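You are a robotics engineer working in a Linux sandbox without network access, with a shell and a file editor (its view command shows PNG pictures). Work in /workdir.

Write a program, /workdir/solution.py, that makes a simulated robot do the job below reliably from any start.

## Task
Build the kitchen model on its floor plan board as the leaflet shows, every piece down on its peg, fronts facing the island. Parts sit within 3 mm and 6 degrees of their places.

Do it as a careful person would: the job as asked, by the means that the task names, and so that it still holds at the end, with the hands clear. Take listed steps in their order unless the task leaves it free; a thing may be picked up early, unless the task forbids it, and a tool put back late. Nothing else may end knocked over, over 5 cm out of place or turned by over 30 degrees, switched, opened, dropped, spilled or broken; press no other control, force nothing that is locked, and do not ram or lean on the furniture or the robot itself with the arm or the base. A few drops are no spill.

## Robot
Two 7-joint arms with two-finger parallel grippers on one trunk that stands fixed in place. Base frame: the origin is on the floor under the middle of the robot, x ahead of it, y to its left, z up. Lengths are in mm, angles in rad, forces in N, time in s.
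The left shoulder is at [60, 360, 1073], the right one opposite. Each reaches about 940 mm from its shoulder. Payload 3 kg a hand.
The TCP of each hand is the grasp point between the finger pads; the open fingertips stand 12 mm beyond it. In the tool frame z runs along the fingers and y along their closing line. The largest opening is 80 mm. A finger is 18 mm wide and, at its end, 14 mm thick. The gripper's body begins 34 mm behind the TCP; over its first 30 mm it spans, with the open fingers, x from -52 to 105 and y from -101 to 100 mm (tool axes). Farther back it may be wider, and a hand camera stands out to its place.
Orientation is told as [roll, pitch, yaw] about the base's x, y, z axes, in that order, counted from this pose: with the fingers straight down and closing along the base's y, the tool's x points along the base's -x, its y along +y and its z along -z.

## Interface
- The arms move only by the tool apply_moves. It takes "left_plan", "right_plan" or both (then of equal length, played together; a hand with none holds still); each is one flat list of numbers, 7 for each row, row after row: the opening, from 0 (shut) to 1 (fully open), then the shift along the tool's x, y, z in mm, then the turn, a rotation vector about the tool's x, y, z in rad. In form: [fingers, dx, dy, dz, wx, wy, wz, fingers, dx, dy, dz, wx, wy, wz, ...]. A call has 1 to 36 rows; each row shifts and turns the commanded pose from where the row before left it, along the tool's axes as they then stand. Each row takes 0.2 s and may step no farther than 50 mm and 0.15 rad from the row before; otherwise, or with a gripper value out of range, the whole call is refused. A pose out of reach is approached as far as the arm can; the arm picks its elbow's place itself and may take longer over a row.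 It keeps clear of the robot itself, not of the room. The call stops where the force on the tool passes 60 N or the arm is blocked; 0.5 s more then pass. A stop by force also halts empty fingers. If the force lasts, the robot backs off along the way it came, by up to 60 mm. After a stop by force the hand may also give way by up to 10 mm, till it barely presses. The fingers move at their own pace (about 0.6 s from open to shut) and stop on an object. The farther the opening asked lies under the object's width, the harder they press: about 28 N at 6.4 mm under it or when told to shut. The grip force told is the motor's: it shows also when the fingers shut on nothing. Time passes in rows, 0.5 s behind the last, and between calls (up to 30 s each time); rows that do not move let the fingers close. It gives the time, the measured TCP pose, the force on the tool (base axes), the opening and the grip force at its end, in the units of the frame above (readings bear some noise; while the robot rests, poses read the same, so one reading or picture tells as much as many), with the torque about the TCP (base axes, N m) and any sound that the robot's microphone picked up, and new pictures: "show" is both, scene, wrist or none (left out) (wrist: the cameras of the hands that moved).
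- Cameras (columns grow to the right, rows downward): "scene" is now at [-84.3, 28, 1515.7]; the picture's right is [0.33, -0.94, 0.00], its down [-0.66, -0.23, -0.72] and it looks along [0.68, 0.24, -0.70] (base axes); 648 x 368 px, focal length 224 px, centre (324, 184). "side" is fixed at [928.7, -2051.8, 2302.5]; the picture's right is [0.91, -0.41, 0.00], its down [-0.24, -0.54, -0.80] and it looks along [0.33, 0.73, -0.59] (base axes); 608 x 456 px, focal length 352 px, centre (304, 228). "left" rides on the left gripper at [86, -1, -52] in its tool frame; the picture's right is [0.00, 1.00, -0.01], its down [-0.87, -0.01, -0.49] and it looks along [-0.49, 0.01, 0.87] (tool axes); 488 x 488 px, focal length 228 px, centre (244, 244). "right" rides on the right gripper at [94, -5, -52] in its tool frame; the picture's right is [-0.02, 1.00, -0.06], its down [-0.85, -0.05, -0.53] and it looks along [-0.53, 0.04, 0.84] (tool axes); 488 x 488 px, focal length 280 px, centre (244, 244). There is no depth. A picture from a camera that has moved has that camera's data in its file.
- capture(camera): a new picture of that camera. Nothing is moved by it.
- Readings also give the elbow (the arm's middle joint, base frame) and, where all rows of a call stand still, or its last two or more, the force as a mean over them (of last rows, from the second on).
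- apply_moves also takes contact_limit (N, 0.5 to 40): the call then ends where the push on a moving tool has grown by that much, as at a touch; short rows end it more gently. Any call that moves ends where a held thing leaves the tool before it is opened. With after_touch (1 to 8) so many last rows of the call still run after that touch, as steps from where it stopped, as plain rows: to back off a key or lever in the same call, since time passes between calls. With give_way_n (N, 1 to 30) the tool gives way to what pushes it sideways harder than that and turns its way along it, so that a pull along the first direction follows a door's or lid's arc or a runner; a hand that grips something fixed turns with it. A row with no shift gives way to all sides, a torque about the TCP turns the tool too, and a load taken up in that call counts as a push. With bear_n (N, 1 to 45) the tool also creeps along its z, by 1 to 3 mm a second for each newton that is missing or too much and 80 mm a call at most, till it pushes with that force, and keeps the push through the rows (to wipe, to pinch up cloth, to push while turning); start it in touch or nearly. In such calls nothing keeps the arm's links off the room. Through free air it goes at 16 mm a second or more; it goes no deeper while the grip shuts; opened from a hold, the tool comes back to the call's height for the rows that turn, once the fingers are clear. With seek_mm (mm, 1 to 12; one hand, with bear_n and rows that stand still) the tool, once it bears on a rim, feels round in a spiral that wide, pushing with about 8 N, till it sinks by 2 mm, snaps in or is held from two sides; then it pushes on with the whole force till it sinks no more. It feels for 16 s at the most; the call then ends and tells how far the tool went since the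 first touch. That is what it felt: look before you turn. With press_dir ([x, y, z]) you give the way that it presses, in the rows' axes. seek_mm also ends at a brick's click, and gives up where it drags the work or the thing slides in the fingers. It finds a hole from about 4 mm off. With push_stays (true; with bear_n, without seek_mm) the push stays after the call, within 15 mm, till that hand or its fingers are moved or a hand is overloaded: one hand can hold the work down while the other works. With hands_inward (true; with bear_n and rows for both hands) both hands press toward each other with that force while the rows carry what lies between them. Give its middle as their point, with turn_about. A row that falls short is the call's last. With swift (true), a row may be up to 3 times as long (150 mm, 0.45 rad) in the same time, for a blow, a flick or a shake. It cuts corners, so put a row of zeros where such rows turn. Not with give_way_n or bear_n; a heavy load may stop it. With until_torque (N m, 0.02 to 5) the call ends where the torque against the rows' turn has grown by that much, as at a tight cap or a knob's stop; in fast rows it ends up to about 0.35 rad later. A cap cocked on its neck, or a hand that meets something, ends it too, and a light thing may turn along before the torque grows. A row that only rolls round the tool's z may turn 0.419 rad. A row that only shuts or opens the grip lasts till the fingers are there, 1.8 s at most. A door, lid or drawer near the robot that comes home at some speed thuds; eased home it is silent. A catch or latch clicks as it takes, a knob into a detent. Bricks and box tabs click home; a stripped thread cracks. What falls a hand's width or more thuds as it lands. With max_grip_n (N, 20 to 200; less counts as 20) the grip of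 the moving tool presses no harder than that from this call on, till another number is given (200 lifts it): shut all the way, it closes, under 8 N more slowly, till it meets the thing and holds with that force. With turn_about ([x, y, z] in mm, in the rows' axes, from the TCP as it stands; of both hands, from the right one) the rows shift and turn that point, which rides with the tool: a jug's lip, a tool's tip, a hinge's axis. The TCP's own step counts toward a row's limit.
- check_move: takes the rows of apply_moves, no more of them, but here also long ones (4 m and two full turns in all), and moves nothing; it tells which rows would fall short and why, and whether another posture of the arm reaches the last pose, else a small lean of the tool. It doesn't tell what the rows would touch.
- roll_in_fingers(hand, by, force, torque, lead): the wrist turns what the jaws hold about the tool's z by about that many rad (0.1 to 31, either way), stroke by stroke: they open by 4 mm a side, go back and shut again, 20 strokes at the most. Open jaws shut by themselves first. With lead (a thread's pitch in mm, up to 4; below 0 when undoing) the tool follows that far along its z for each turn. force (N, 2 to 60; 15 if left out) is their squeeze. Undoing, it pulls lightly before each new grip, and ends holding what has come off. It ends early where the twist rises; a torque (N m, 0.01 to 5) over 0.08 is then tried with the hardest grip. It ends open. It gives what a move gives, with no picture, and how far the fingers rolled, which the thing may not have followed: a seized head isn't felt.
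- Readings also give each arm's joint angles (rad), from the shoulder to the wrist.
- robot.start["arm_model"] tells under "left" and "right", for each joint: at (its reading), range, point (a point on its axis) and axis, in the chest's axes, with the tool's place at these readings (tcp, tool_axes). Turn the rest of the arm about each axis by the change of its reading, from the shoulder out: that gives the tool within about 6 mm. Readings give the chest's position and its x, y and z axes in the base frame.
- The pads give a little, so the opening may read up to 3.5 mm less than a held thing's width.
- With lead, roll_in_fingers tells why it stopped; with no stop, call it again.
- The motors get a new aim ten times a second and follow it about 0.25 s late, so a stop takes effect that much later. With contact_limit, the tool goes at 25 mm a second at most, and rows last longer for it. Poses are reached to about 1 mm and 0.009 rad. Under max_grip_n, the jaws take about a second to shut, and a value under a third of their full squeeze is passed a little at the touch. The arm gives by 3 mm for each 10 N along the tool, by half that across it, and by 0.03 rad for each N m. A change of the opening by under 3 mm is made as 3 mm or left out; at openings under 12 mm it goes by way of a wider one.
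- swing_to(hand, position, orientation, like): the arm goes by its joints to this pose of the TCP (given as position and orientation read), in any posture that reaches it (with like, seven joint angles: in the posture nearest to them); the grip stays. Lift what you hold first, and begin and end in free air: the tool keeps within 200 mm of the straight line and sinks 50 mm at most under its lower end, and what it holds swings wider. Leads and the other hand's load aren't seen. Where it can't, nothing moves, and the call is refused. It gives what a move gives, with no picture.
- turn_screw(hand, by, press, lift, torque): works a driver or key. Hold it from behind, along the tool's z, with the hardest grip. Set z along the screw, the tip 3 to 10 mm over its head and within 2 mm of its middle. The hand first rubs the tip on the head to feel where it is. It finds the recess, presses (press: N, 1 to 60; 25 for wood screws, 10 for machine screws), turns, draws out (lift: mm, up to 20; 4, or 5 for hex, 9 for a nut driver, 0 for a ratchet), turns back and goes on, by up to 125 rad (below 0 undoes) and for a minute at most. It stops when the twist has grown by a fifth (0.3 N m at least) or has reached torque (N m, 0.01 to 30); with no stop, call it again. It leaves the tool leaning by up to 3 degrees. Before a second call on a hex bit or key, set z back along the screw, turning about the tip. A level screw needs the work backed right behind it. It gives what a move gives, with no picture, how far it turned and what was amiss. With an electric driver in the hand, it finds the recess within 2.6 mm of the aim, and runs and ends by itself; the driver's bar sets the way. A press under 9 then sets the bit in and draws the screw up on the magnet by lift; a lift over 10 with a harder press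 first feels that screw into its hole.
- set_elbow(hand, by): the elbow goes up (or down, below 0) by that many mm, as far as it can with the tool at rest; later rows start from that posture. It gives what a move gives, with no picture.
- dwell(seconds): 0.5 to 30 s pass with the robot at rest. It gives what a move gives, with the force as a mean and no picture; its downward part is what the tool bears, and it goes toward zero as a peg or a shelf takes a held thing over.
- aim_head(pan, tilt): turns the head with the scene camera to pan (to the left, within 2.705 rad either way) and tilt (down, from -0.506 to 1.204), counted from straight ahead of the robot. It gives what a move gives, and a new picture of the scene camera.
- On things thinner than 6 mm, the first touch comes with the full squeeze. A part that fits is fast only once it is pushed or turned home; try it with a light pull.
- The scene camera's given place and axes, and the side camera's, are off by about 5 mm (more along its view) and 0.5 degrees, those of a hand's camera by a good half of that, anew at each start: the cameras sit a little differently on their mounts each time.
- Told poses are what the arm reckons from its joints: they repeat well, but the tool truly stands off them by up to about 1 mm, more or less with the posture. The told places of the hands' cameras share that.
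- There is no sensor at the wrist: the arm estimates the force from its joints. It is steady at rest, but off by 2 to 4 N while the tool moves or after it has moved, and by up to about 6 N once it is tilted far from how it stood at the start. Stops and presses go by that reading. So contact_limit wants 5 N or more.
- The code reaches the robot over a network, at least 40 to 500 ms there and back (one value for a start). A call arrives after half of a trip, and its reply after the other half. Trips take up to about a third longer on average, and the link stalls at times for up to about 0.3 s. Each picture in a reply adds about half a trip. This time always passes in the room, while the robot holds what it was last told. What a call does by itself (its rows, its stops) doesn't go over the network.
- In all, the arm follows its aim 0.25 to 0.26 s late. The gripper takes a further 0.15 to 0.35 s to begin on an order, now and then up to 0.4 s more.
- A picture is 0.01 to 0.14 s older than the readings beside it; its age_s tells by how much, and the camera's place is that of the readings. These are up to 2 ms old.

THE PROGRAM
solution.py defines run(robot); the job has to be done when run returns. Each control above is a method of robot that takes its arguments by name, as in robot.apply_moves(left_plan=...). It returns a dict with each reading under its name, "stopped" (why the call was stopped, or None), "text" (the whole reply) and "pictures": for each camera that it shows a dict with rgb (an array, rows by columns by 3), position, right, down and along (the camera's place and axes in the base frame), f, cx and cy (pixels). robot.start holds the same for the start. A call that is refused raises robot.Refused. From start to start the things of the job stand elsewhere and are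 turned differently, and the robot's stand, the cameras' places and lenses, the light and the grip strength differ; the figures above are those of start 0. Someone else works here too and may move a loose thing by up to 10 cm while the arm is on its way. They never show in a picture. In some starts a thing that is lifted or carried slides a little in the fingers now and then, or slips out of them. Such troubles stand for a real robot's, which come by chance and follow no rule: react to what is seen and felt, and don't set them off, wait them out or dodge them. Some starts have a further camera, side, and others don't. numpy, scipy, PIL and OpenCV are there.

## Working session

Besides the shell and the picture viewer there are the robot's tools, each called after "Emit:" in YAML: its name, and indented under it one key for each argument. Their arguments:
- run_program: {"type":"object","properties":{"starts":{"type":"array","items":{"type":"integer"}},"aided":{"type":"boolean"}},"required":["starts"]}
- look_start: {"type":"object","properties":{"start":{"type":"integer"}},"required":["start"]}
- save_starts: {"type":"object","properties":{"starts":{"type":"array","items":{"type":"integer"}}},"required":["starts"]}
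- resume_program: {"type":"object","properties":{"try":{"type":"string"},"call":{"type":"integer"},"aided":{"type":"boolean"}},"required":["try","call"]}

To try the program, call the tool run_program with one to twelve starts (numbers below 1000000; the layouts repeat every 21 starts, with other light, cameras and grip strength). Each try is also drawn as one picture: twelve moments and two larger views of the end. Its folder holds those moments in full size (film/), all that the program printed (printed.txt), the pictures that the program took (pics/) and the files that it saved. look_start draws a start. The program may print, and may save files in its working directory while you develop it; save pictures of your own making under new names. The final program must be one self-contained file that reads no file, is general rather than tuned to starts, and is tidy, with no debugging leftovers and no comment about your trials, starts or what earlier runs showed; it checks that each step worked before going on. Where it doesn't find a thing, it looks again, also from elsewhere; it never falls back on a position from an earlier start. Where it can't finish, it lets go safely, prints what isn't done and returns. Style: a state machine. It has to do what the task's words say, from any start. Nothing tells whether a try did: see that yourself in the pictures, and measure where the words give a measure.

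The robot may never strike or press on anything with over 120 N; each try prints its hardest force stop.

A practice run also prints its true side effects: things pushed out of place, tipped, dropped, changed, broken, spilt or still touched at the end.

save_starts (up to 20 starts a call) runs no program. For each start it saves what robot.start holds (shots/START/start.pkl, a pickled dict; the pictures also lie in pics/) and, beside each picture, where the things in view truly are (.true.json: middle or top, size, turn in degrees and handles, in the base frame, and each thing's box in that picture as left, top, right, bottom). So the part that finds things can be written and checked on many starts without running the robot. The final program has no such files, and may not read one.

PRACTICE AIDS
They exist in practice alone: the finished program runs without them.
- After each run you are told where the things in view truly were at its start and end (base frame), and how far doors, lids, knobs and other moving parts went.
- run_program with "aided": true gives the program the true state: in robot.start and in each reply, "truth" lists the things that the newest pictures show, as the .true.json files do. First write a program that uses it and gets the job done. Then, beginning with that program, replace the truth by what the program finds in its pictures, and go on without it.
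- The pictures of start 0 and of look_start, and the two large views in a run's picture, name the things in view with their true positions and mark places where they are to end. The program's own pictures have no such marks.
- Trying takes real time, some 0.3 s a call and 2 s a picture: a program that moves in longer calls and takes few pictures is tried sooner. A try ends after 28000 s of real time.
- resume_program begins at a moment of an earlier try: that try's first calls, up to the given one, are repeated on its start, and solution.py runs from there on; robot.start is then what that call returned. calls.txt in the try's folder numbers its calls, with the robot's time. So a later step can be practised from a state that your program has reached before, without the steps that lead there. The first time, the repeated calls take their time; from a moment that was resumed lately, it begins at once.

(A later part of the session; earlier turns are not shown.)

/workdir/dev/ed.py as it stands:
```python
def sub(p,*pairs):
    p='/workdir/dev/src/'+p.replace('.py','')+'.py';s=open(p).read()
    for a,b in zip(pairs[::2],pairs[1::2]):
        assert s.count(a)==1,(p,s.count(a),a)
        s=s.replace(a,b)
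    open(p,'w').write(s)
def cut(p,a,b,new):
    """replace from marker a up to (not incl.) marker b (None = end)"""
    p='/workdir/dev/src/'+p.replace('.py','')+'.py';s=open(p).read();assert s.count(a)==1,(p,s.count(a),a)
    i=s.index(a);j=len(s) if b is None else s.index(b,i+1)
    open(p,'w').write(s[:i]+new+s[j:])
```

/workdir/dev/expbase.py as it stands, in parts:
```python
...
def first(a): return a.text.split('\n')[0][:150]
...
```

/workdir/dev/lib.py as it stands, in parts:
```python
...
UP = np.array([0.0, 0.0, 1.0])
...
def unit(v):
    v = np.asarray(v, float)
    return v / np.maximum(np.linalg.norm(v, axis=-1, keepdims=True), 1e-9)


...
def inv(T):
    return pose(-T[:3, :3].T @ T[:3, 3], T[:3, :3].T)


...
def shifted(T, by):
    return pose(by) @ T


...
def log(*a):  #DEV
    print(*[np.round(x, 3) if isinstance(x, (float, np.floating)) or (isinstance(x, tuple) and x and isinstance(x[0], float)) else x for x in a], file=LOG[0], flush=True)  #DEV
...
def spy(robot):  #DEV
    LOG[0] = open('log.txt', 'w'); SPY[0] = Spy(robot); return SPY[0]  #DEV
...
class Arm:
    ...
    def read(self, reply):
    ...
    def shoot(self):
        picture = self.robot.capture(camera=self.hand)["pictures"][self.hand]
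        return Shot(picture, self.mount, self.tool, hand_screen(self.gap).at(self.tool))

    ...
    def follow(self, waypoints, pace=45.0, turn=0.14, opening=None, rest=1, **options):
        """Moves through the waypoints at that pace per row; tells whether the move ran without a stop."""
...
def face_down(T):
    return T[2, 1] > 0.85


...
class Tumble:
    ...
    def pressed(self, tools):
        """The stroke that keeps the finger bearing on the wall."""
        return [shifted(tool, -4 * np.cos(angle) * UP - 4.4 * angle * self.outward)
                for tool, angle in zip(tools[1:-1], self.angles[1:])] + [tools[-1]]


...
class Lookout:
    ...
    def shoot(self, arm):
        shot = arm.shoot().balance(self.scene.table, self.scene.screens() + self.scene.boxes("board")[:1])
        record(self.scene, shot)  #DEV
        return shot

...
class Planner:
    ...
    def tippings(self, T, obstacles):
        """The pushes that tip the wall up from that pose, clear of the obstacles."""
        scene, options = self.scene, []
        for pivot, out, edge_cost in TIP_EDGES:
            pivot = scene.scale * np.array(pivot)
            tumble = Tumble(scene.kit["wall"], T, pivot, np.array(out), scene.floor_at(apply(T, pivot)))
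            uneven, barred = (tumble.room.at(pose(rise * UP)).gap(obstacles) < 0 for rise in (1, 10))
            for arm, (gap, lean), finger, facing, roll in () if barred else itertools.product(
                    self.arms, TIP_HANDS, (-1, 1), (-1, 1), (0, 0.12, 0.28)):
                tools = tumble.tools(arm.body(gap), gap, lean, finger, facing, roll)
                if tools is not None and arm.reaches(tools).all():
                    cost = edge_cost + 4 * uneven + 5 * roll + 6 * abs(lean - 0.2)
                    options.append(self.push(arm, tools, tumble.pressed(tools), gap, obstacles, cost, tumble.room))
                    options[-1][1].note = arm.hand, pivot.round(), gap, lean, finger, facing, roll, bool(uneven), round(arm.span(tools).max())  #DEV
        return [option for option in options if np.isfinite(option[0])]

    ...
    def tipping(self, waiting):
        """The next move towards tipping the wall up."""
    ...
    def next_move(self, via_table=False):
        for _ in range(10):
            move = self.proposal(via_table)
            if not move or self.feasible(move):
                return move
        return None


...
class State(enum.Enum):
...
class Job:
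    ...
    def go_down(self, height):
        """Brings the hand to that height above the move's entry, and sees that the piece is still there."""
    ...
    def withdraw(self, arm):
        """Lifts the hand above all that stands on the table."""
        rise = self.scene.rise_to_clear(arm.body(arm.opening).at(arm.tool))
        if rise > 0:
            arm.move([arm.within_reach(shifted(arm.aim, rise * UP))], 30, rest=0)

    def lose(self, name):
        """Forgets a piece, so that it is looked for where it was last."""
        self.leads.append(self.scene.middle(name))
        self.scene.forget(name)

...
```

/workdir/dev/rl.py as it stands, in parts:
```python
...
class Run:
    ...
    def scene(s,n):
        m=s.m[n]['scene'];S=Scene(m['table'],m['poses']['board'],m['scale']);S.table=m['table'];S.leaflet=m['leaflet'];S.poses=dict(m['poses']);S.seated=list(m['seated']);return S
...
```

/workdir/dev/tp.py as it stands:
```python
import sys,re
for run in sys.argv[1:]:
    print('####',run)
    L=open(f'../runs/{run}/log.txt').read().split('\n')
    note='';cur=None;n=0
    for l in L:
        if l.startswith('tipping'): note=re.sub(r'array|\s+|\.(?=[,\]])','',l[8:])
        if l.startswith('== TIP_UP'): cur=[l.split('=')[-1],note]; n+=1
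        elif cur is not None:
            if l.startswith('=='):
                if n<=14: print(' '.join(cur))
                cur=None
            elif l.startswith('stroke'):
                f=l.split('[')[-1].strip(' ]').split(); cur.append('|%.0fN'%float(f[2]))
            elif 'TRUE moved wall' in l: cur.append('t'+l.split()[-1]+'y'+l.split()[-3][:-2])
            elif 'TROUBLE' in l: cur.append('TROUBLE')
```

View /tmp/m.png

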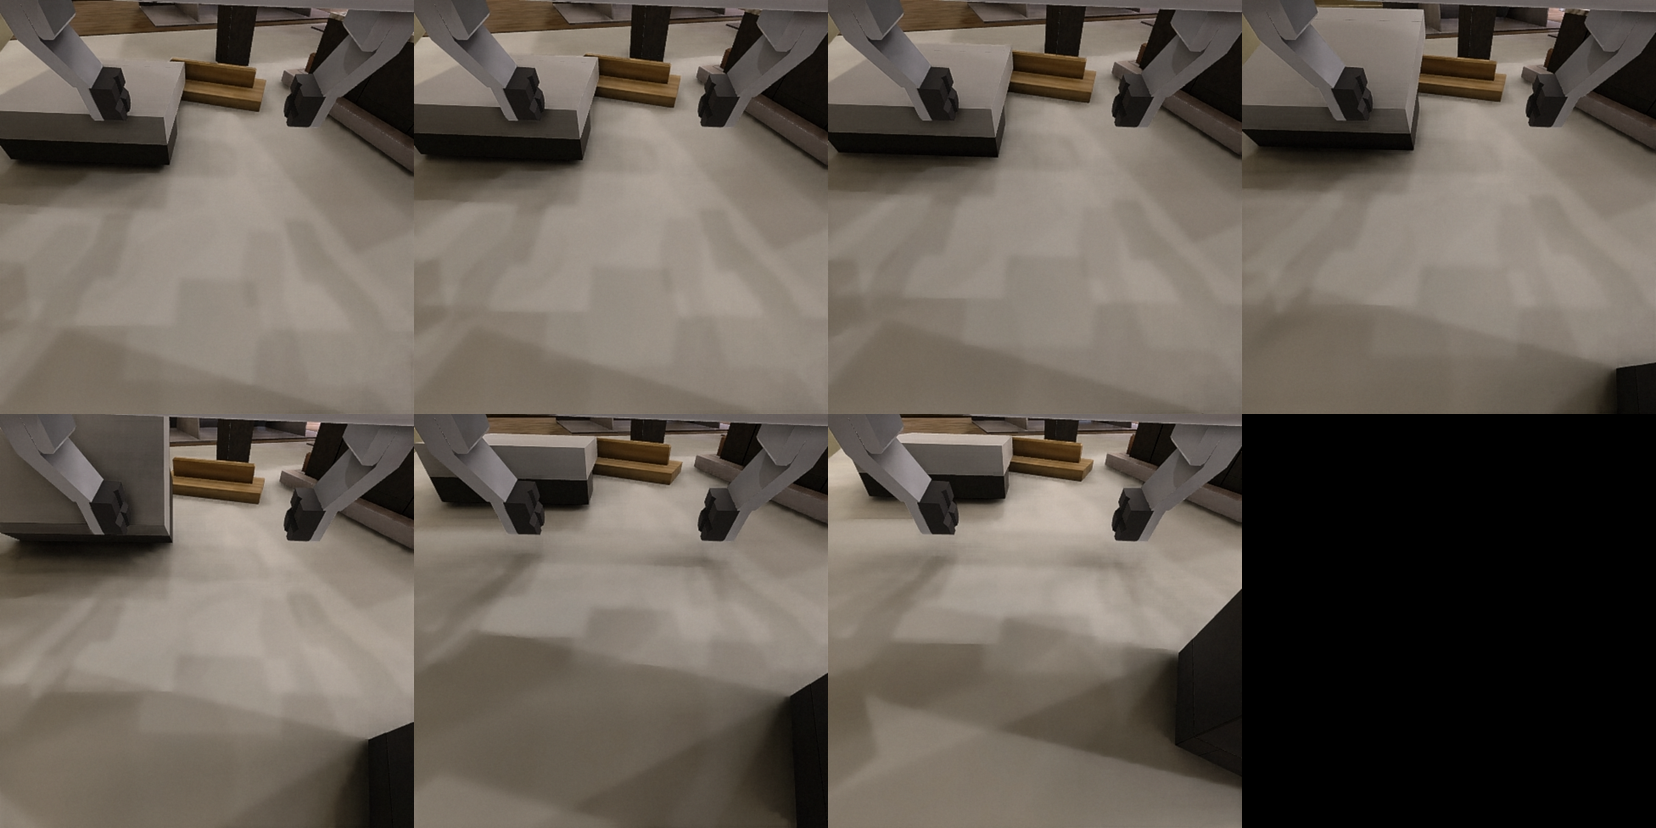

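```bash
cd /workdir/dev; cat src/40_arm.py; sed -n 350,380p ../runs/014_start5/calls.txt | cut -c1-160
```

```text
# ---------------------------------------------------------------- arms

UPPER_ARM, FOREARM, WRIST_OFFSET, HAND_LENGTH = 326.6, 392.8, 88.0, 207.0
SPAN = (222.0, 714.0)           # shoulder to wrist, folded and stretched
TWIST = 2.72                    # usable turn of the last joint to either side of its middle
FULL_GAP = 80.0
RISES = (0, 15, 30, 50, 70, 95, 120, 145, 220, 320)
LINK_RADIUS, LINK_MARGIN = 58.0, 14.0


class Trouble(Exception):
    """A step didn't go as planned."""


class NoWay(Trouble):
    """The arm can't get to a pose."""


@dataclasses.dataclass
class Journey:
    """Where a hand is to go, and what it has to keep clear of."""

    goal: np.ndarray
    body: Boxes                 # the hand and its load, in the tool frame
    obstacles: Boxes
    beyond: tuple = ()          # poses that have to be open to the arm from the goal
    cushion: Boxes = Boxes()    # what the hand alone keeps clear of


class Arm:
    """One arm: its readings, its commanded pose, its reach and the room that it takes."""

    def __init__(self, robot, hand):
        self.robot, self.hand = robot, hand
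        self.side = 1.0 if hand == "left" else -1.0
        self.model = {key: np.array(value) for key, value in robot.start["arm_model"][hand].items()}
        self.chest = pose(robot.start["chest position"])
        self.shoulder = apply(self.chest, self.model["point"][0])
        self.read(robot.start)
        self.aim, self.opening = self.tool, min(self.gap, FULL_GAP)
        self.home = pose((300, self.side * 340, 1400), FINGERS_DOWN)
        self.other_arm = Boxes.spanning((0, 365, -215 * self.side, -480 * self.side, 1380, 1730),
                                        (-200, 135, -250 * self.side, -470 * self.side, 700, 1600))
        self.mount = np.zeros(6)
        self.first_shot = self.shoot()
        self.lens = inv(self.tool) @ self.first_shot.told

    def read(self, reply):
        R = Rotation.from_euler("xyz", reply[self.hand + "_orientation"]).as_matrix() @ FINGERS_DOWN
        self.tool = pose(reply[self.hand + "_position"], R)
        self.gap = reply[self.hand + "_finger_gap"]
        self.force = np.array(reply[self.hand + "_wrist_force"])
        self.joints = np.array(reply[self.hand + "_joint angles"])
        self.reply = reply  #DEV
        self.stopped, self.text = reply["stopped"], reply["text"]

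    def shoot(self):
        picture = self.robot.capture(camera=self.hand)["pictures"][self.hand]
        return Shot(picture, self.mount, self.tool, hand_screen(self.gap).at(self.tool))

    def preview(self, tool):
        """A shot with a stale picture, to tell what the camera would see from that tool pose."""
        shot = copy.copy(self.first_shot)
        shot.told, shot.blockers = tool @ self.lens, hand_screen(FULL_GAP).at(tool)
        return shot

    def follow(self, waypoints, pace=45.0, turn=0.14, opening=None, rest=1, **options):
        """Moves through the waypoints at that pace per row; tells whether the move ran without a stop."""
        if opening is not None:
            self.opening = float(np.clip(opening, 0, FULL_GAP))
        steps, at = [], self.aim
        for target in waypoints:
            distance, angle = apart(at, target)
            count = int(np.ceil(max(distance / pace, angle / turn) - 1e-4))
            steps += [between(at, target, (i + 1) / count) for i in range(count)]
            at = target
        steps += [at] * max(rest, not steps)
        for first in range(0, len(steps), 36):
            rows, passed = [], [self.aim] + steps[first:first + 36]
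            for step in steps[first:first + 36]:
                change = inv(self.aim) @ step
                rows += [self.opening / FULL_GAP, *change[:3, 3], *rotvec(change[:3, :3])]
                self.aim = step
            self.read(self.robot.apply_moves(**{self.hand + "_plan": [float(v) for v in rows]}, **options))
            distance, angle = apart(self.aim, self.tool)
            if self.stopped or distance > 8 or angle > 0.08:
                self.aim = nearest_on(passed, self.tool) if "row's line" in str(self.stopped) else self.tool
                return False
        return True

    def move(self, waypoints, pace=45.0, **options):
        if not self.follow(waypoints, pace, **options):
            raise Trouble(f"the {self.hand} arm was stopped ({self.stopped or 'it fell short'})")

    def correction(self, target):
        """The aim that would bring the tool from where it reads to the target."""
        return target @ inv(self.tool) @ self.aim

    def home_in(self, target, point, tolerance):
        """Corrects the aim until a point that rides with the tool stands above its place at the target."""
        for share in (1.0, 0.7, 0.5):
            if np.linalg.norm((apply(target, point) - apply(self.tool, point))[:2]) < tolerance:
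                break
            self.move([between(self.aim, self.correction(target), share)], 6.0, rest=0)

    def wrist(self, tools):
        """Where the hand hangs from the wrist, and the way from there to the wrist's middle."""
        along = tools[..., :3, 2]
        root = tools[..., :3, 3] - HAND_LENGTH * along
        back = self.shoulder - root
        return root, unit(back - along * np.sum(back * along, -1, keepdims=True))

    def span(self, tools):
        root, way = self.wrist(tools)
        return np.linalg.norm(root + WRIST_OFFSET * way - self.shoulder, axis=-1)

    def lean_and_heading(self, tools):
        """Splits orientations into a lean off the plumb line and a heading within the last joint's range."""
        along, across = tools[..., :3, 2], tools[..., :3, 0]
        level = -across[..., :2] - along[..., :2] * (across[..., 2:] / np.maximum(1 - along[..., 2:], 1e-6))
        middle = self.easy_heading(tools)
        heading = middle + wrap(np.arctan2(level[..., 1], level[..., 0]) - middle)
        return unit(np.cross(-UP, along)) * np.arccos(np.clip(-along[..., 2:], -1, 1)), heading

    def easy_heading(self, tools):
        out = tools[..., :3, 3] - HAND_LENGTH * tools[..., :3, 2] - self.shoulder
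        return np.arctan2(out[..., 1], out[..., 0]) - self.side * np.pi / 4

    def twist(self, tools):
        return np.abs(self.lean_and_heading(tools)[1] - self.easy_heading(tools))

    def reaches(self, tools, spare=0.0):
        span = self.span(tools)
        return (span > SPAN[0] + spare) & (span < SPAN[1] - spare) & (self.twist(tools) < TWIST)

    def within_reach(self, tool):
        """The pose, shifted level towards or away from the shoulder as far as the arm needs."""
        for _ in range(4):
            span = self.span(tool)
            excess = span - np.clip(span, SPAN[0] - 5, SPAN[1] - 1)
            if abs(excess) < 0.2:
                break
            tool = shifted(tool, -excess * unit((self.wrist(tool)[0] - self.shoulder) * [1, 1, 0]))
        return tool

    def chain(self, joints):
        """The tool pose at these joint angles, the Jacobian (m, rad), and each joint's axis and point."""
        R, shift, axes, points = np.eye(3), self.chest[:3, 3], np.zeros((7, 3)), np.zeros((7, 3))
        for i, turn in enumerate(joints - self.model["at"]):
            axes[i], points[i] = R @ self.model["axis"][i], R @ self.model["point"][i] + shift
            step = rot(axes[i] * turn)
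            R, shift = step @ R, step @ (shift - points[i]) + points[i]
        tool = pose(R @ self.model["tcp"] + shift, R @ self.model["tool_axes"].T)
        return tool, np.vstack([np.cross(axes, tool[:3, 3] - points).T / 1000, axes.T]), axes, points

    def solve(self, joints, target):
        """The nearest joint angles that put the tool at a pose close by, or None."""
        low, high = self.model["range"].T
        free = np.ones(7)
        for _ in range(8):
            tool, slopes, _, _ = self.chain(joints)
            turn = cv2.Rodrigues(target[:3, :3] @ tool[:3, :3].T)[0].ravel()
            error = np.concatenate([(target[:3, 3] - tool[:3, 3]) / 1000, turn])
            if np.abs(error).max() < 4e-4:
                return joints
            slopes = slopes * free
            wanted = joints + slopes.T @ np.linalg.solve(slopes @ slopes.T + 1e-5 * np.eye(6), error)
            joints = np.clip(wanted, low + 0.01, high - 0.01)
            free *= joints == wanted
        return None

    def link_room(self, joints, obstacles):
        """How far the arm's links, taken as balls, stay from the obstacles."""
        _, _, axes, points = self.chain(joints)
        elbow, wrist = points[3], points[4]
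        forearm = axes[4] * np.sign(axes[4] @ (elbow - wrist))
        balls = np.array([points[2], elbow + 45 * axes[3], elbow - 45 * axes[3], wrist + 320 * forearm,
                          wrist + 220 * forearm, wrist + 110 * forearm - self.side * 60 * axes[5],
                          wrist - self.side * 72 * axes[5], wrist])
        return obstacles.distances(balls).min() - LINK_RADIUS

    def swivel(self, joints):
        """How far the elbow stands beside the upright plane through shoulder and wrist."""
        points = self.chain(joints)[3]
        return (points[3] - points[0]) @ unit(np.cross(UP, points[4] - points[0]))

    def postures(self, joints, obstacles):
        """This posture, then those that the elbow can swing to while the tool rests, the most upright first."""
        if abs(self.swivel(joints)) < 110:
            yield joints
        tool, found = self.chain(joints)[0], [joints]
        need = min(LINK_MARGIN, self.link_room(joints, obstacles) - 3)
        for sense in (-1, 1):
            q, way = joints, sense * np.linalg.svd(self.chain(joints)[1])[2][-1]
            for _ in range(10):
                idle = np.linalg.svd(self.chain(q)[1])[2][-1]
                way = idle * np.sign(idle @ way)
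                q = self.solve(np.clip(q + 0.25 * way, *self.model["range"].T), tool)
                if q is None or self.link_room(q, obstacles) < need or abs(q[2]) > max(1.5, abs(joints[2])):
                    break
                found.append(q)
        yield from sorted(found, key=lambda q: abs(self.swivel(q)) + 40 * abs(q[2]) + 30 * abs(q[4])
                          - 1.5 * min(self.link_room(q, obstacles), 70))

    def track(self, joints, way, obstacles):
        """The postures in which the arm would follow the way, as far as it reaches and stays clear."""
        need, passed = min(LINK_MARGIN, self.link_room(joints, obstacles) - 1), []
        for tool in way:
            joints = self.solve(joints, tool)
            if joints is None or self.link_room(joints, obstacles) < need:
                break
            passed.append(joints)
        return passed

    def legs(self, joints, way, obstacles, beyond=()):
        """Splits a way into legs (posture to start in, poses, last posture) that keep the links clear, or None.

        The poses beyond its end have to be open to the arm without a further change of posture.
        """
        legs = []
        while len(legs) < 5:
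            best = (joints, [])
            for posture in self.postures(joints, obstacles):
                passed = self.track(posture, [*way, *beyond], obstacles)
                if len(passed) == len(way) + len(beyond):
                    return legs + [(posture, way, passed[-1])]
                best = max(best, (posture, passed), key=lambda option: len(option[1]))
            count = min(len(best[1]) - 1, len(way))
            if count < 1:
                break
            joints = best[1][count - 1]
            legs.append((best[0], way[:count], joints))
            way = way[count:]
        return None

    def take_posture(self, joints):
        """Swings the elbow in small steps, so that the tool stays where it is."""
        start = self.joints
        count = int(np.ceil(np.abs(joints - start).max() / 0.4 - 0.15))
        orientation = Rotation.from_matrix(self.aim[:3, :3] @ FINGERS_DOWN).as_euler("xyz")
        for i in range(count):
            like = start + (joints - start) * (i + 1) / count
            self.read(self.robot.swing_to(hand=self.hand, position=self.aim[:3, 3].tolist(),
                                          orientation=orientation.tolist(), like=like.tolist()))
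            log("swing", self.hand, like, self.joints, apart(self.aim, self.tool), self.text.split("\n")[0])  #DEV

    def rehearse(self, joints, start, journey):
        """The posture in which a journey would end, or None if there is no clear way."""
        obstacles, beyond = journey.obstacles + self.other_arm, journey.beyond
        way = self.route(start, journey.goal, journey.body, obstacles + journey.cushion)
        legs = way and self.legs(joints, way, obstacles, beyond)
        if not legs: log("  rehearsal fails", "legs" if way else "route", len(beyond))  #DEV
        return legs[-1][-1] if legs else None

    def travel(self, journey, pace=45.0, **options):
        """Makes a journey by a clear way. The other arm has to be at home."""
        obstacles, beyond = journey.obstacles + self.other_arm, journey.beyond
        way = self.route(self.aim, journey.goal, journey.body, obstacles + journey.cushion)
        for _ in range(8 if way else 0):
            legs = self.legs(self.joints, way, obstacles, beyond)
            if not legs:
                break
            self.take_posture(legs[0][0])
            clear = len(self.track(self.joints, [*way, *beyond], obstacles))
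            through = clear == len(way) + len(beyond)
            leg = way if through else way[:max(clear - 1, 0)]
            if leg and not self.confirms(leg):
                break
            if leg:
                self.move(leg, pace, **options)
            if through:
                return
            way = way[len(leg):]
        log("no way", way is None, self.aim[:3, 3], journey.goal[:3, 3], self.joints)  #DEV
        raise NoWay(f"the {self.hand} arm has no clear way")

    def confirms(self, waypoints):
        """Asks the robot whether it can follow the waypoints from where it stands."""
        keep = np.unique(np.linspace(0, len(waypoints) - 1, min(36, len(waypoints))).round().astype(int))
        rows, at = [], self.aim
        for i in keep:
            change = inv(at) @ waypoints[i]
            rows += [self.opening / FULL_GAP, *change[:3, 3], *rotvec(change[:3, :3])]
            at = waypoints[i]
        try:
            return "fall short" not in self.robot.check_move(**{self.hand + "_plan": [float(v) for v in rows]})["text"]
        except self.robot.Refused:
            return False

    def body(self, gap):
        """The hand with its camera and bracket, in the tool frame."""
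        camera = Boxes.spanning((-14, 14, -14, 14, -27, 1)).at(self.lens)
        bracket = Boxes.spanning((30, self.lens[0, 3], -12, 12, -100, self.lens[2, 3] - 16))
        return hand_boxes(gap) + camera + bracket

    def wrist_boxes(self, tools):
        root, way = self.wrist(tools)
        frames = tools.copy()
        frames[:, :3] = np.stack([way, np.cross(tools[:, :3, 2], way), tools[:, :3, 2], root], -1)
        return Boxes.spanning((30, 150, 56 * self.side, -120 * self.side, -70, 55)).at_each(frames)

    def sweep(self, start, goal, step=30.0):
        """Poses from start to goal that turn the hand the way round that its last joint allows."""
        (lean0, heading0), (lean1, heading1) = self.lean_and_heading(start), self.lean_and_heading(goal)
        travel = goal[:3, 3] - start[:3, 3]
        turn = np.hypot(heading1 - heading0, np.linalg.norm(lean1 - lean0))
        count = max(1, int(np.ceil(max(np.linalg.norm(travel) / step, turn / 0.125))))
        return [pose(start[:3, 3] + k * travel,
                     rot(lean0 + k * (lean1 - lean0)) @ rot_z(heading0 + k * (heading1 - heading0)) @ FINGERS_DOWN)
                for k in np.arange(1, count + 1) / count]

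    def clearances(self, tools, body, obstacles, far=24.0):
        """How far the hand, with what it holds, and the wrist stay from the obstacles at each pose."""
        hand = body.at_each(tools).gaps(obstacles, far).reshape(len(tools), len(body) * len(obstacles))
        return np.hstack([hand, self.wrist_boxes(tools).gaps(obstacles, far)]).min(1, initial=far)

    def detours(self, start, goal):
        """The corners of ways from start to goal: straight up, level and straight down; then bent away from the sides."""
        low, high = sorted((start[2, 3], goal[2, 3]))
        lower = [low + rise for rise in (145, 70, 15) if low + rise < high - 40]
        asides = [(-80, -40 * self.side, 0), (30, -100 * self.side, 0), (-160, -80 * self.side, 0)]
        for height, aside in itertools.chain(
                itertools.product(lower + [high + rise for rise in RISES], [None]),
                itertools.product(lower + [high + rise for rise in (30, 80, 140, 220)], asides)):
            if height < max(high, self.home[2, 3]) + 1:
                corners = [shifted(end, (height - end[2, 3]) * UP) for end in (start, goal)]
                corners[1:1] = [shifted(corner, aside) for corner in corners if aside]
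                yield [start] + [self.within_reach(corner) for corner in corners] + [goal]

    def route(self, start, goal, body, obstacles, margin=14.0):
        """The simplest way from start to goal that keeps the body clear, or None."""
        ends = np.array([start, goal])
        rooms = self.clearances(ends, body, obstacles)
        for corners in self.detours(start, goal):
            way = [self.within_reach(tool) for a, b in zip(corners, corners[1:])
                   if max(apart(a, b)) > 0.01 for tool in self.sweep(a, b, 42.0)][:-1] + [goal]
            tools = np.array(way + [between(a, b, 0.5) for a, b in zip([start] + way, way)])
            away = np.linalg.norm(tools[:, None, :3, 3] - ends[:, :3, 3], axis=2)
            aside = (np.linalg.norm(tools[:, None, :2, 3] - ends[:, :2, 3], axis=2)
                     + 70 * np.linalg.norm(tools[:, None, :3, :3] - ends[:, :3, :3], axis=(2, 3)))
            need = np.minimum(rooms - 1.5, 0.7 * rooms) + 0.2 * np.maximum(aside - 4, 0)
            need = np.minimum(margin, np.maximum(need, np.where(away > 150, 2, -np.inf)).min(1))
            if np.all(self.clearances(tools, body, obstacles, margin) >= need):
                return way
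        return None

    def viewpoints(self, chance, points, ways, near, obstacles, count=12000):
        """Clear poses, drawn by chance, from which the camera faces one of the points from about its way."""
        pick = chance.integers(len(points), size=count)
        outward = unit(ways[pick] + chance.normal(0, 0.25, (count, 3)))
        eyes = points[pick] + outward * near * chance.uniform(0.7, 1.8, (count, 1))
        leans, headings = chance.normal(0, 0.35, (count, 3)) * [1, 1, 0], chance.uniform(-np.pi, np.pi, (count, 1)) * UP
        tools = np.tile(np.eye(4), (count, 1, 1))
        tools[:, :3, :3] = (Rotation.from_rotvec(leans) * Rotation.from_rotvec(headings)).as_matrix() @ FINGERS_DOWN
        tools[:, :3, 3] = eyes - tools[:, :3, :3] @ self.lens[:3, 3]
        facing = np.sum(tools[:, :3, :3] @ self.lens[:3, 2] * outward, 1) < -0.87
        ahead = (tools[:, 0, 3] > 280) & (tools[:, 1, 3] * self.side > -300)
        tools = tools[facing & ahead & (np.linalg.norm(leans, axis=1) < 0.7) & self.reaches(tools, 10)][:600]
        return tools[self.clearances(tools, self.body(FULL_GAP), obstacles + self.other_arm) > 18][:250]
350 600.2 s check_move
351 602.4 s apply_moves
352 602.6 s capture
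353 603.1 s check_move
354 611.1 s apply_moves
355 613.3 s apply_moves
356 613.6 s capture
357 617.0 s check_move
358 621.2 s apply_moves
359 621.5 s capture
360 622.0 s check_move
361 624.1 s apply_moves
362 625.5 s apply_moves
363 625.8 s capture
364 627.4 s apply_moves
365 627.6 s capture
366 629.4 s apply_moves
367 629.7 s capture
368 632.4 s apply_moves
369 632.7 s capture
370 635.0 s apply_moves
371 635.2 s capture
372 638.2 s apply_moves
373 638.5 s capture
374 641.4 s apply_moves
375 641.7 s capture
376 643.6 s apply_moves
377 644.0 s check_move
378 646.3 s apply_moves
379 646.6 s capture
380 647.0 s check_move
```

```bash
cd /workdir/dev; cat build.sh
cat > exp3.py <<'E'

CAP = 1000
PATHS = {
 'A': ((0, 4.5), (0, 4.5), (0, 4.5), (0, 4.8), (0.9, 5.6), (3.1, 6.5), (6.2, 7), (9.8, 7), (14, 5.6)),
 'C': ((0, 4.5), (0, 4.5), (0, 4.5), (0, 4.8), (2.4, 6), (6.6, 7), (11.2, 7), (16, 7), (20, 5.6)),
}
class Test(Job):
    n = 0
    def choose(self):
        if self.lookout.doubts or self.leads:
            return State.SEARCH
        self.move = None
        if 'wall' not in self.scene.poses or not face_down(self.scene.poses['wall']) or self.n >= 9:
            return State.FINISH
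        self.planner.proposal = lambda via: self.planner.tipping(('wall',))
        self.move = self.planner.next_move()
        return State.REACH if self.move else State.FINISH
    def go(self, tag, way, pace=2, **kw):
        arm = self.move.arm
        ok = arm.follow(way, pace, turn=0.05, rest=0, **kw)
        log('stroke', tag, ok, (inv(self.e) @ arm.tool)[:3, 3], (inv(arm.aim) @ arm.tool)[:3, 3], arm.stopped, arm.force)
    def see(self, tag):
        self.lookout.shoot(self.move.arm); t = SPY[0].T['wall']; log('WALL', tag, t['centre'], t['tilt'], t['yaw'], round(t['centre'][2] - self.scene.floor))
        return t['centre'][2] - self.scene.floor
    def tip_up(self):
        arm, height, move = self.move.arm, 4.0, self.move
        self.go_down(height)
        self.e = entry = shifted(arm.aim, (move.entry[2, 3] - arm.tool[2, 3]) * UP)
        if len(move.stroke) < 3:
            self.go('shove', [entry, *(entry @ move.stroke)])
        else:
            v = 'ABC'[self.n % 3]; self.n += 1
            out = unit((entry @ move.stroke[-1] - entry @ move.stroke[-2])[:3, 3] * [1, 1, 0])
            tools = entry @ move.stroke
            self.go('entry', [entry]); f0 = arm.force[2]; z0 = (arm.tool - arm.aim)[2, 3]
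            self.go('press', [shifted(tools[0], -4.5 * UP)])
            give = (arm.tool - arm.aim)[2, 3] - z0
            more = np.clip(3.8 - give, 0, 3)
            log('give', give, arm.force[2] - f0, more)
            if v == 'B':
                self.go('more', [shifted(tools[0], -(4.5 + more) * UP)])
                self.go('bear', [shifted(t, -(4.5 + more) * UP) for t in tools[1:5]] , 0.8, bear_n=11)
                log(arm.text.split('\n')[0])
                arm.aim = arm.tool
            else:
                way = [shifted(t, -(d + more * (i < 6)) * UP - s * out) for i, (t, (s, d)) in enumerate(zip(tools, PATHS[v]))]
                self.go('roll', way[:4]); self.go('roll2', way[4:5]); self.go('roll3', way[5:6]); self.go('down', way[6:])
            self.see(v + ' end')
            self.go('back', [tools[-1]], 3)
            if self.see(v + ' RESULT') > 35:
                top = shifted(tools[-1], 50 * UP)
                arm.follow([top, shifted(top, -50 * out)], 6)
        self.withdraw(arm)
        self.lose('wall')
        return State.SEARCH
def run(robot):
    Test(spy(robot)).run()
E
python3 - <<'E'
from ed import *
sub('40_arm','if self.stopped or distance > 8 or angle > 0.08:','if self.stopped or distance > 16 or angle > 0.1:')
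sub('65_plan','tumble.pressed(tools), gap','tools[1:], gap')
E
sh build.sh; cat lib.py exp3.py > ../solution.py; python3 -c "import ast;ast.parse(open('../solution.py').read())"
```

```text
#!/bin/sh
cd /workdir/dev; cat src/*.py > lib.py
grep -v '#DEV$' lib.py > final.py
case "$1" in dev) cp lib.py ../solution.py;; final) cp final.py ../solution.py;; esac
python3 -c "import lib" && (python3 -m pyflakes final.py 2>/dev/null || true)
```

Emit:
run_program:
  starts: [5,8,13,14,20,22]
  aided: true

```text
start 5: the program ran to its end; ended at 472 s after 256 calls; force stops 0; side effects: none; picture: runs/015_start5/film.png
truly, at the start (base frame, mm): floor plan board middle [738.0, 205.0, 746.0], turned -85.0 degrees; corner block middle [568.0, 505.0, 755.0], turned 60.0 degrees; narrow cabinet block middle [646.0, -56.0, 755.0], turned 61.0 degrees; drawer block middle [592.0, 189.0, 755.0], turned 60.0 degrees; dishwasher block middle [702.0, 482.0, 755.0], turned -150.0 degrees; sink block middle [612.0, -235.0, 755.0], turned 155.0 degrees; wide cabinet block middle [736.0, -119.0, 755.0], turned 84.0 degrees; microwave block middle [771.0, 636.0, 786.0], turned 170.0 degrees; fridge block middle [566.0, 300.0, 786.0], turned 134.0 degrees; oven block middle [987.0, 362.0, 786.0], turned 45.0 degrees; pantry block middle [621.0, 490.0, 786.0], turned -134.0 degrees; cupboard wall block middle [851.0, 538.0, 744.0], turned -110.0 degrees; island block middle [587.0, -6.0, 753.0], turned -133.0 degrees; model island slab middle [790.0, 12.0, 740.0], turned 121.0 degrees; hob block middle [795.0, -173.0, 736.0], turned 154.0 degrees; model bowl piece middle [710.0, 14.0, 739.0], turned 69.0 degrees
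truly, at the end (base frame, mm): floor plan board middle [738.0, 205.0, 746.0], turned -85.0 degrees; corner block middle [568.0, 505.0, 755.0], turned 60.0 degrees; narrow cabinet block middle [646.0, -56.0, 755.0], turned 61.0 degrees; drawer block middle [592.0, 189.0, 755.0], turned 60.0 degrees; dishwasher block middle [702.0, 482.0, 755.0], turned -150.0 degrees; sink block middle [612.0, -235.0, 755.0], turned 155.0 degrees; wide cabinet block middle [736.0, -119.0, 755.0], turned 84.0 degrees; microwave block middle [771.0, 636.0, 786.0], turned 170.0 degrees; fridge block middle [566.0, 300.0, 786.0], turned 134.0 degrees; oven block middle [987.0, 362.0, 786.0], turned 45.0 degrees; pantry block middle [621.0, 490.0, 786.0], turned -134.0 degrees; cupboard wall block middle [864.0, 543.0, 786.0], turned -102.0 degrees; island block middle [587.0, -6.0, 753.0], turned -133.0 degrees; model island slab middle [790.0, 12.0, 740.0], turned 121.0 degrees; hob block middle [795.0, -173.0, 736.0], turned 154.0 degrees; model stool piece middle [632.0, 436.0, 751.0], turned -4.0 degrees
Not on their pegs: corner, narrow cabinet, drawers, dishwasher, sink, wide cabinet, wall, microwave, fridge, oven, pantry, island, slab, bowl, hob, left stool, right stool

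start 8: the program ran to its end; ended at 446 s after 292 calls; force stops 0; side effects: none; picture: runs/015_start8/film.png
truly, at the start (base frame, mm): floor plan board middle [687.0, 196.0, 754.0], turned 12.0 degrees; corner block middle [642.0, 569.0, 764.0], turned 110.0 degrees; narrow cabinet block middle [570.0, -218.0, 764.0], turned -162.0 degrees; drawer block middle [853.0, -58.0, 764.0], turned -58.0 degrees; dishwasher block middle [712.0, 428.0, 764.0], turned -64.0 degrees; sink block middle [658.0, 484.0, 764.0], turned -141.0 degrees; wide cabinet block middle [610.0, -141.0, 764.0], turned 55.0 degrees; microwave block middle [614.0, 339.0, 795.0], turned -169.0 degrees; fridge block middle [562.0, 518.0, 795.0], turned 26.0 degrees; oven block middle [571.0, 410.0, 795.0], turned 43.0 degrees; pantry block middle [604.0, 634.0, 795.0], turned -72.0 degrees; cupboard wall block middle [906.0, 468.0, 757.0], turned 0.0 degrees; island block middle [679.0, -170.0, 762.0], turned 55.0 degrees; model island slab middle [756.0, -27.0, 748.0], turned -93.0 degrees; hob block middle [840.0, -134.0, 745.0], turned -15.0 degrees; model bowl piece middle [788.0, -98.0, 748.0], turned 165.0 degrees
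truly, at the end (base frame, mm): floor plan board middle [687.0, 196.0, 754.0], turned 12.0 degrees; corner block middle [642.0, 569.0, 764.0], turned 110.0 degrees; narrow cabinet block middle [570.0, -218.0, 764.0], turned -162.0 degrees; drawer block middle [853.0, -58.0, 764.0], turned -58.0 degrees; dishwasher block middle [712.0, 428.0, 764.0], turned -64.0 degrees; sink block middle [658.0, 484.0, 764.0], turned -141.0 degrees; wide cabinet block middle [610.0, -141.0, 764.0], turned 55.0 degrees; microwave block middle [614.0, 339.0, 795.0], turned -169.0 degrees; fridge block middle [562.0, 518.0, 795.0], turned 26.0 degrees; oven block middle [571.0, 410.0, 795.0], turned 43.0 degrees; pantry block middle [604.0, 634.0, 795.0], turned -72.0 degrees; cupboard wall block middle [951.0, 621.0, 752.0], turned -15.0 degrees; island block middle [679.0, -170.0, 762.0], turned 55.0 degrees; model island slab middle [756.0, -27.0, 748.0], turned -93.0 degrees; hob block middle [840.0, -134.0, 745.0], turned -15.0 degrees; model stool piece middle [635.0, -48.0, 759.0], turned 162.0 degrees
Not on their pegs: corner, narrow cabinet, drawers, dishwasher, sink, wide cabinet, wall, microwave, fridge, oven, pantry, island, slab, bowl, hob, left stool, right stool

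start 13: the program ran to its end; ended at 816 s after 551 calls; force stops 0; side effects: none; picture: runs/015_start13/film.png
truly, at the start (base frame, mm): floor plan board middle [549.0, 107.0, 759.0], turned 153.0 degrees; corner block middle [440.0, 517.0, 767.0], turned 112.0 degrees; narrow cabinet block middle [496.0, -252.0, 767.0], turned -16.0 degrees; drawer block middle [384.0, -231.0, 767.0], turned 26.0 degrees; dishwasher block middle [653.0, 430.0, 767.0], turned -126.0 degrees; sink block middle [355.0, 412.0, 767.0], turned -103.0 degrees; wide cabinet block middle [420.0, -164.0, 767.0], turned -127.0 degrees; microwave block middle [350.0, 138.0, 797.0], turned 5.0 degrees; fridge block middle [382.0, 253.0, 797.0], turned -159.0 degrees; oven block middle [370.0, 350.0, 797.0], turned -156.0 degrees; pantry block middle [436.0, 442.0, 797.0], turned -55.0 degrees; cupboard wall block middle [639.0, 338.0, 762.0], turned -169.0 degrees; island block middle [600.0, -268.0, 766.0], turned 108.0 degrees; model island slab middle [559.0, -122.0, 753.0], turned -80.0 degrees; hob block middle [636.0, -126.0, 750.0], turned -82.0 degrees; model stool piece middle [480.0, -315.0, 763.0], turned 25.0 degrees
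truly, at the end (base frame, mm): floor plan board middle [520.0, 98.0, 759.0], turned 152.0 degrees; corner block middle [440.0, 517.0, 767.0], turned 112.0 degrees; narrow cabinet block middle [496.0, -252.0, 767.0], turned -16.0 degrees; drawer block middle [384.0, -231.0, 767.0], turned 26.0 degrees; dishwasher block middle [653.0, 430.0, 767.0], turned -126.0 degrees; sink block middle [355.0, 412.0, 767.0], turned -103.0 degrees; wide cabinet block middle [420.0, -164.0, 767.0], turned -127.0 degrees; microwave block middle [350.0, 138.0, 797.0], turned 5.0 degrees; fridge block middle [382.0, 253.0, 797.0], turned -159.0 degrees; oven block middle [370.0, 350.0, 797.0], turned -156.0 degrees; pantry block middle [436.0, 442.0, 797.0], turned -55.0 degrees; cupboard wall block middle [725.0, 225.0, 757.0], turned -105.0 degrees; island block middle [600.0, -268.0, 766.0], turned 108.0 degrees; model island slab middle [559.0, -122.0, 753.0], turned -80.0 degrees; hob block middle [636.0, -126.0, 750.0], turned -82.0 degrees; model bowl piece middle [436.0, -211.0, 752.0], turned -158.0 degrees
tip_up: the wall isn't at the fingers
Not on their pegs: corner, narrow cabinet, drawers, dishwasher, sink, wide cabinet, wall, microwave, fridge, oven, pantry, island, slab, bowl, hob, left stool, right stool

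start 14: the program ran to its end; ended at 381 s after 252 calls; force stops 0; side effects: none; picture: runs/015_start14/film.png
truly, at the start (base frame, mm): floor plan board middle [725.0, 147.0, 745.0], turned -84.0 degrees; corner block middle [706.0, 552.0, 754.0], turned -162.0 degrees; narrow cabinet block middle [794.0, -198.0, 754.0], turned 9.0 degrees; drawer block middle [570.0, 313.0, 754.0], turned -93.0 degrees; dishwasher block middle [732.0, 344.0, 754.0], turned -43.0 degrees; sink block middle [570.0, 146.0, 754.0], turned 81.0 degrees; wide cabinet block middle [669.0, -98.0, 754.0], turned -59.0 degrees; microwave block middle [921.0, 148.0, 786.0], turned -121.0 degrees; fridge block middle [609.0, 391.0, 786.0], turned 64.0 degrees; oven block middle [602.0, 523.0, 786.0], turned -164.0 degrees; pantry block middle [945.0, 249.0, 786.0], turned -2.0 degrees; cupboard wall block middle [814.0, 452.0, 745.0], turned -172.0 degrees; island block middle [583.0, -147.0, 753.0], turned 131.0 degrees; model island slab middle [727.0, -211.0, 738.0], turned 82.0 degrees; hob block middle [606.0, -267.0, 735.0], turned -104.0 degrees; model bowl piece middle [680.0, -155.0, 738.0], turned -139.0 degrees
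truly, at the end (base frame, mm): floor plan board middle [725.0, 147.0, 745.0], turned -84.0 degrees; corner block middle [668.0, 201.0, 767.0], turned 31.0 degrees; narrow cabinet block middle [794.0, -198.0, 754.0], turned 9.0 degrees; drawer block middle [570.0, 313.0, 754.0], turned -93.0 degrees; dishwasher block middle [732.0, 344.0, 754.0], turned -43.0 degrees; sink block middle [570.0, 146.0, 754.0], turned 81.0 degrees; wide cabinet block middle [669.0, -98.0, 754.0], turned -59.0 degrees; microwave block middle [921.0, 148.0, 786.0], turned -121.0 degrees; fridge block middle [562.0, -12.0, 786.0], turned -31.0 degrees; oven block middle [706.0, 50.0, 799.0], turned -30.0 degrees; pantry block middle [945.0, 249.0, 786.0], turned -2.0 degrees; cupboard wall block middle [828.0, 435.0, 753.0], turned 155.0 degrees; island block middle [583.0, -147.0, 753.0], turned 131.0 degrees; model island slab middle [727.0, -211.0, 738.0], turned 82.0 degrees; hob block middle [606.0, -267.0, 735.0], turned -104.0 degrees; model stool piece middle [744.0, -24.0, 750.0], turned 131.0 degrees
Not on their pegs: corner, narrow cabinet, drawers, dishwasher, sink, wide cabinet, wall, microwave, fridge, oven, pantry, island, slab, bowl, hob, left stool, right stool

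start 20: the program ran to its end; ended at 845 s after 496 calls; force stops 0; side effects: none; picture: runs/015_start20/film.png
truly, at the start (base frame, mm): floor plan board middle [526.0, 126.0, 763.0], turned -109.0 degrees; corner block middle [476.0, 411.0, 772.0], turned 29.0 degrees; narrow cabinet block middle [436.0, -88.0, 772.0], turned -146.0 degrees; drawer block middle [350.0, 72.0, 772.0], turned 55.0 degrees; dishwasher block middle [589.0, 464.0, 772.0], turned -8.0 degrees; sink block middle [445.0, -283.0, 772.0], turned 57.0 degrees; wide cabinet block middle [319.0, -250.0, 772.0], turned 42.0 degrees; microwave block middle [494.0, 358.0, 801.0], turned 166.0 degrees; fridge block middle [510.0, 516.0, 801.0], turned -21.0 degrees; oven block middle [782.0, 235.0, 801.0], turned -28.0 degrees; pantry block middle [697.0, 165.0, 801.0], turned 51.0 degrees; cupboard wall block middle [700.0, 353.0, 763.0], turned 170.0 degrees; island block middle [714.0, 449.0, 770.0], turned 163.0 degrees; model island slab middle [558.0, -135.0, 757.0], turned 68.0 degrees; hob block middle [462.0, -174.0, 754.0], turned -109.0 degrees; model bowl piece middle [634.0, -220.0, 757.0], turned -29.0 degrees
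truly, at the end (base frame, mm): floor plan board middle [526.0, 126.0, 763.0], turned -109.0 degrees; corner block middle [476.0, 411.0, 772.0], turned 29.0 degrees; narrow cabinet block middle [436.0, -88.0, 772.0], turned -146.0 degrees; drawer block middle [350.0, 72.0, 772.0], turned 55.0 degrees; dishwasher block middle [589.0, 464.0, 772.0], turned -8.0 degrees; sink block middle [445.0, -283.0, 772.0], turned 57.0 degrees; wide cabinet block middle [319.0, -250.0, 772.0], turned 42.0 degrees; microwave block middle [494.0, 358.0, 801.0], turned 166.0 degrees; fridge block middle [510.0, 516.0, 801.0], turned -21.0 degrees; oven block middle [782.0, 235.0, 801.0], turned -28.0 degrees; pantry block middle [697.0, 165.0, 801.0], turned 51.0 degrees; cupboard wall block middle [690.0, 253.0, 767.0], turned -113.0 degrees; island block middle [664.0, 71.0, 770.0], turned 120.0 degrees; model island slab middle [558.0, -135.0, 757.0], turned 68.0 degrees; hob block middle [462.0, -174.0, 754.0], turned -109.0 degrees; model stool piece middle [388.0, -81.0, 768.0], turned 10.0 degrees
Not on their pegs: corner, narrow cabinet, drawers, dishwasher, sink, wide cabinet, wall, microwave, fridge, oven, pantry, island, slab, bowl, hob, left stool, right stool

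start 22: the program ran to its end; ended at 456 s after 256 calls; force stops 0; side effects: none; picture: runs/015_start22/film.png
truly, at the start (base frame, mm): floor plan board middle [625.0, 108.0, 764.0], turned -81.0 degrees; corner block middle [476.0, 472.0, 773.0], turned 29.0 degrees; narrow cabinet block middle [569.0, -150.0, 773.0], turned 25.0 degrees; drawer block middle [560.0, -295.0, 773.0], turned 10.0 degrees; dishwasher block middle [720.0, -136.0, 773.0], turned -104.0 degrees; sink block middle [418.0, 266.0, 773.0], turned 149.0 degrees; wide cabinet block middle [501.0, 382.0, 773.0], turned 11.0 degrees; microwave block middle [599.0, 363.0, 806.0], turned -59.0 degrees; fridge block middle [681.0, 326.0, 806.0], turned 130.0 degrees; oven block middle [561.0, 300.0, 806.0], turned 126.0 degrees; pantry block middle [502.0, 273.0, 806.0], turned 102.0 degrees; cupboard wall block middle [856.0, 388.0, 773.0], turned -168.0 degrees; island block middle [479.0, -223.0, 772.0], turned -89.0 degrees; model island slab middle [634.0, -274.0, 757.0], turned -178.0 degrees; hob block middle [653.0, -199.0, 754.0], turned 0.0 degrees; model bowl piece middle [750.0, -228.0, 757.0], turned -68.0 degrees
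truly, at the end (base frame, mm): floor plan board middle [625.0, 108.0, 764.0], turned -81.0 degrees; corner block middle [476.0, 472.0, 773.0], turned 29.0 degrees; narrow cabinet block middle [569.0, -150.0, 773.0], turned 25.0 degrees; drawer block middle [560.0, -295.0, 773.0], turned 10.0 degrees; dishwasher block middle [720.0, -136.0, 773.0], turned -104.0 degrees; sink block middle [418.0, 266.0, 773.0], turned 149.0 degrees; wide cabinet block middle [501.0, 382.0, 773.0], turned 11.0 degrees; microwave block middle [599.0, 363.0, 806.0], turned -59.0 degrees; fridge block middle [681.0, 326.0, 806.0], turned 130.0 degrees; oven block middle [561.0, 300.0, 806.0], turned 126.0 degrees; pantry block middle [502.0, 273.0, 806.0], turned 102.0 degrees; cupboard wall block middle [857.0, 402.0, 806.0], turned -163.0 degrees; island block middle [479.0, -223.0, 772.0], turned -89.0 degrees; model island slab middle [634.0, -274.0, 757.0], turned -178.0 degrees; hob block middle [653.0, -199.0, 754.0], turned 0.0 degrees; model stool piece middle [459.0, -88.0, 769.0], turned -86.0 degrees
Not on their pegs: corner, narrow cabinet, drawers, dishwasher, sink, wide cabinet, wall, microwave, fridge, oven, pantry, island, slab, bowl, hob, left stool, right stool
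```

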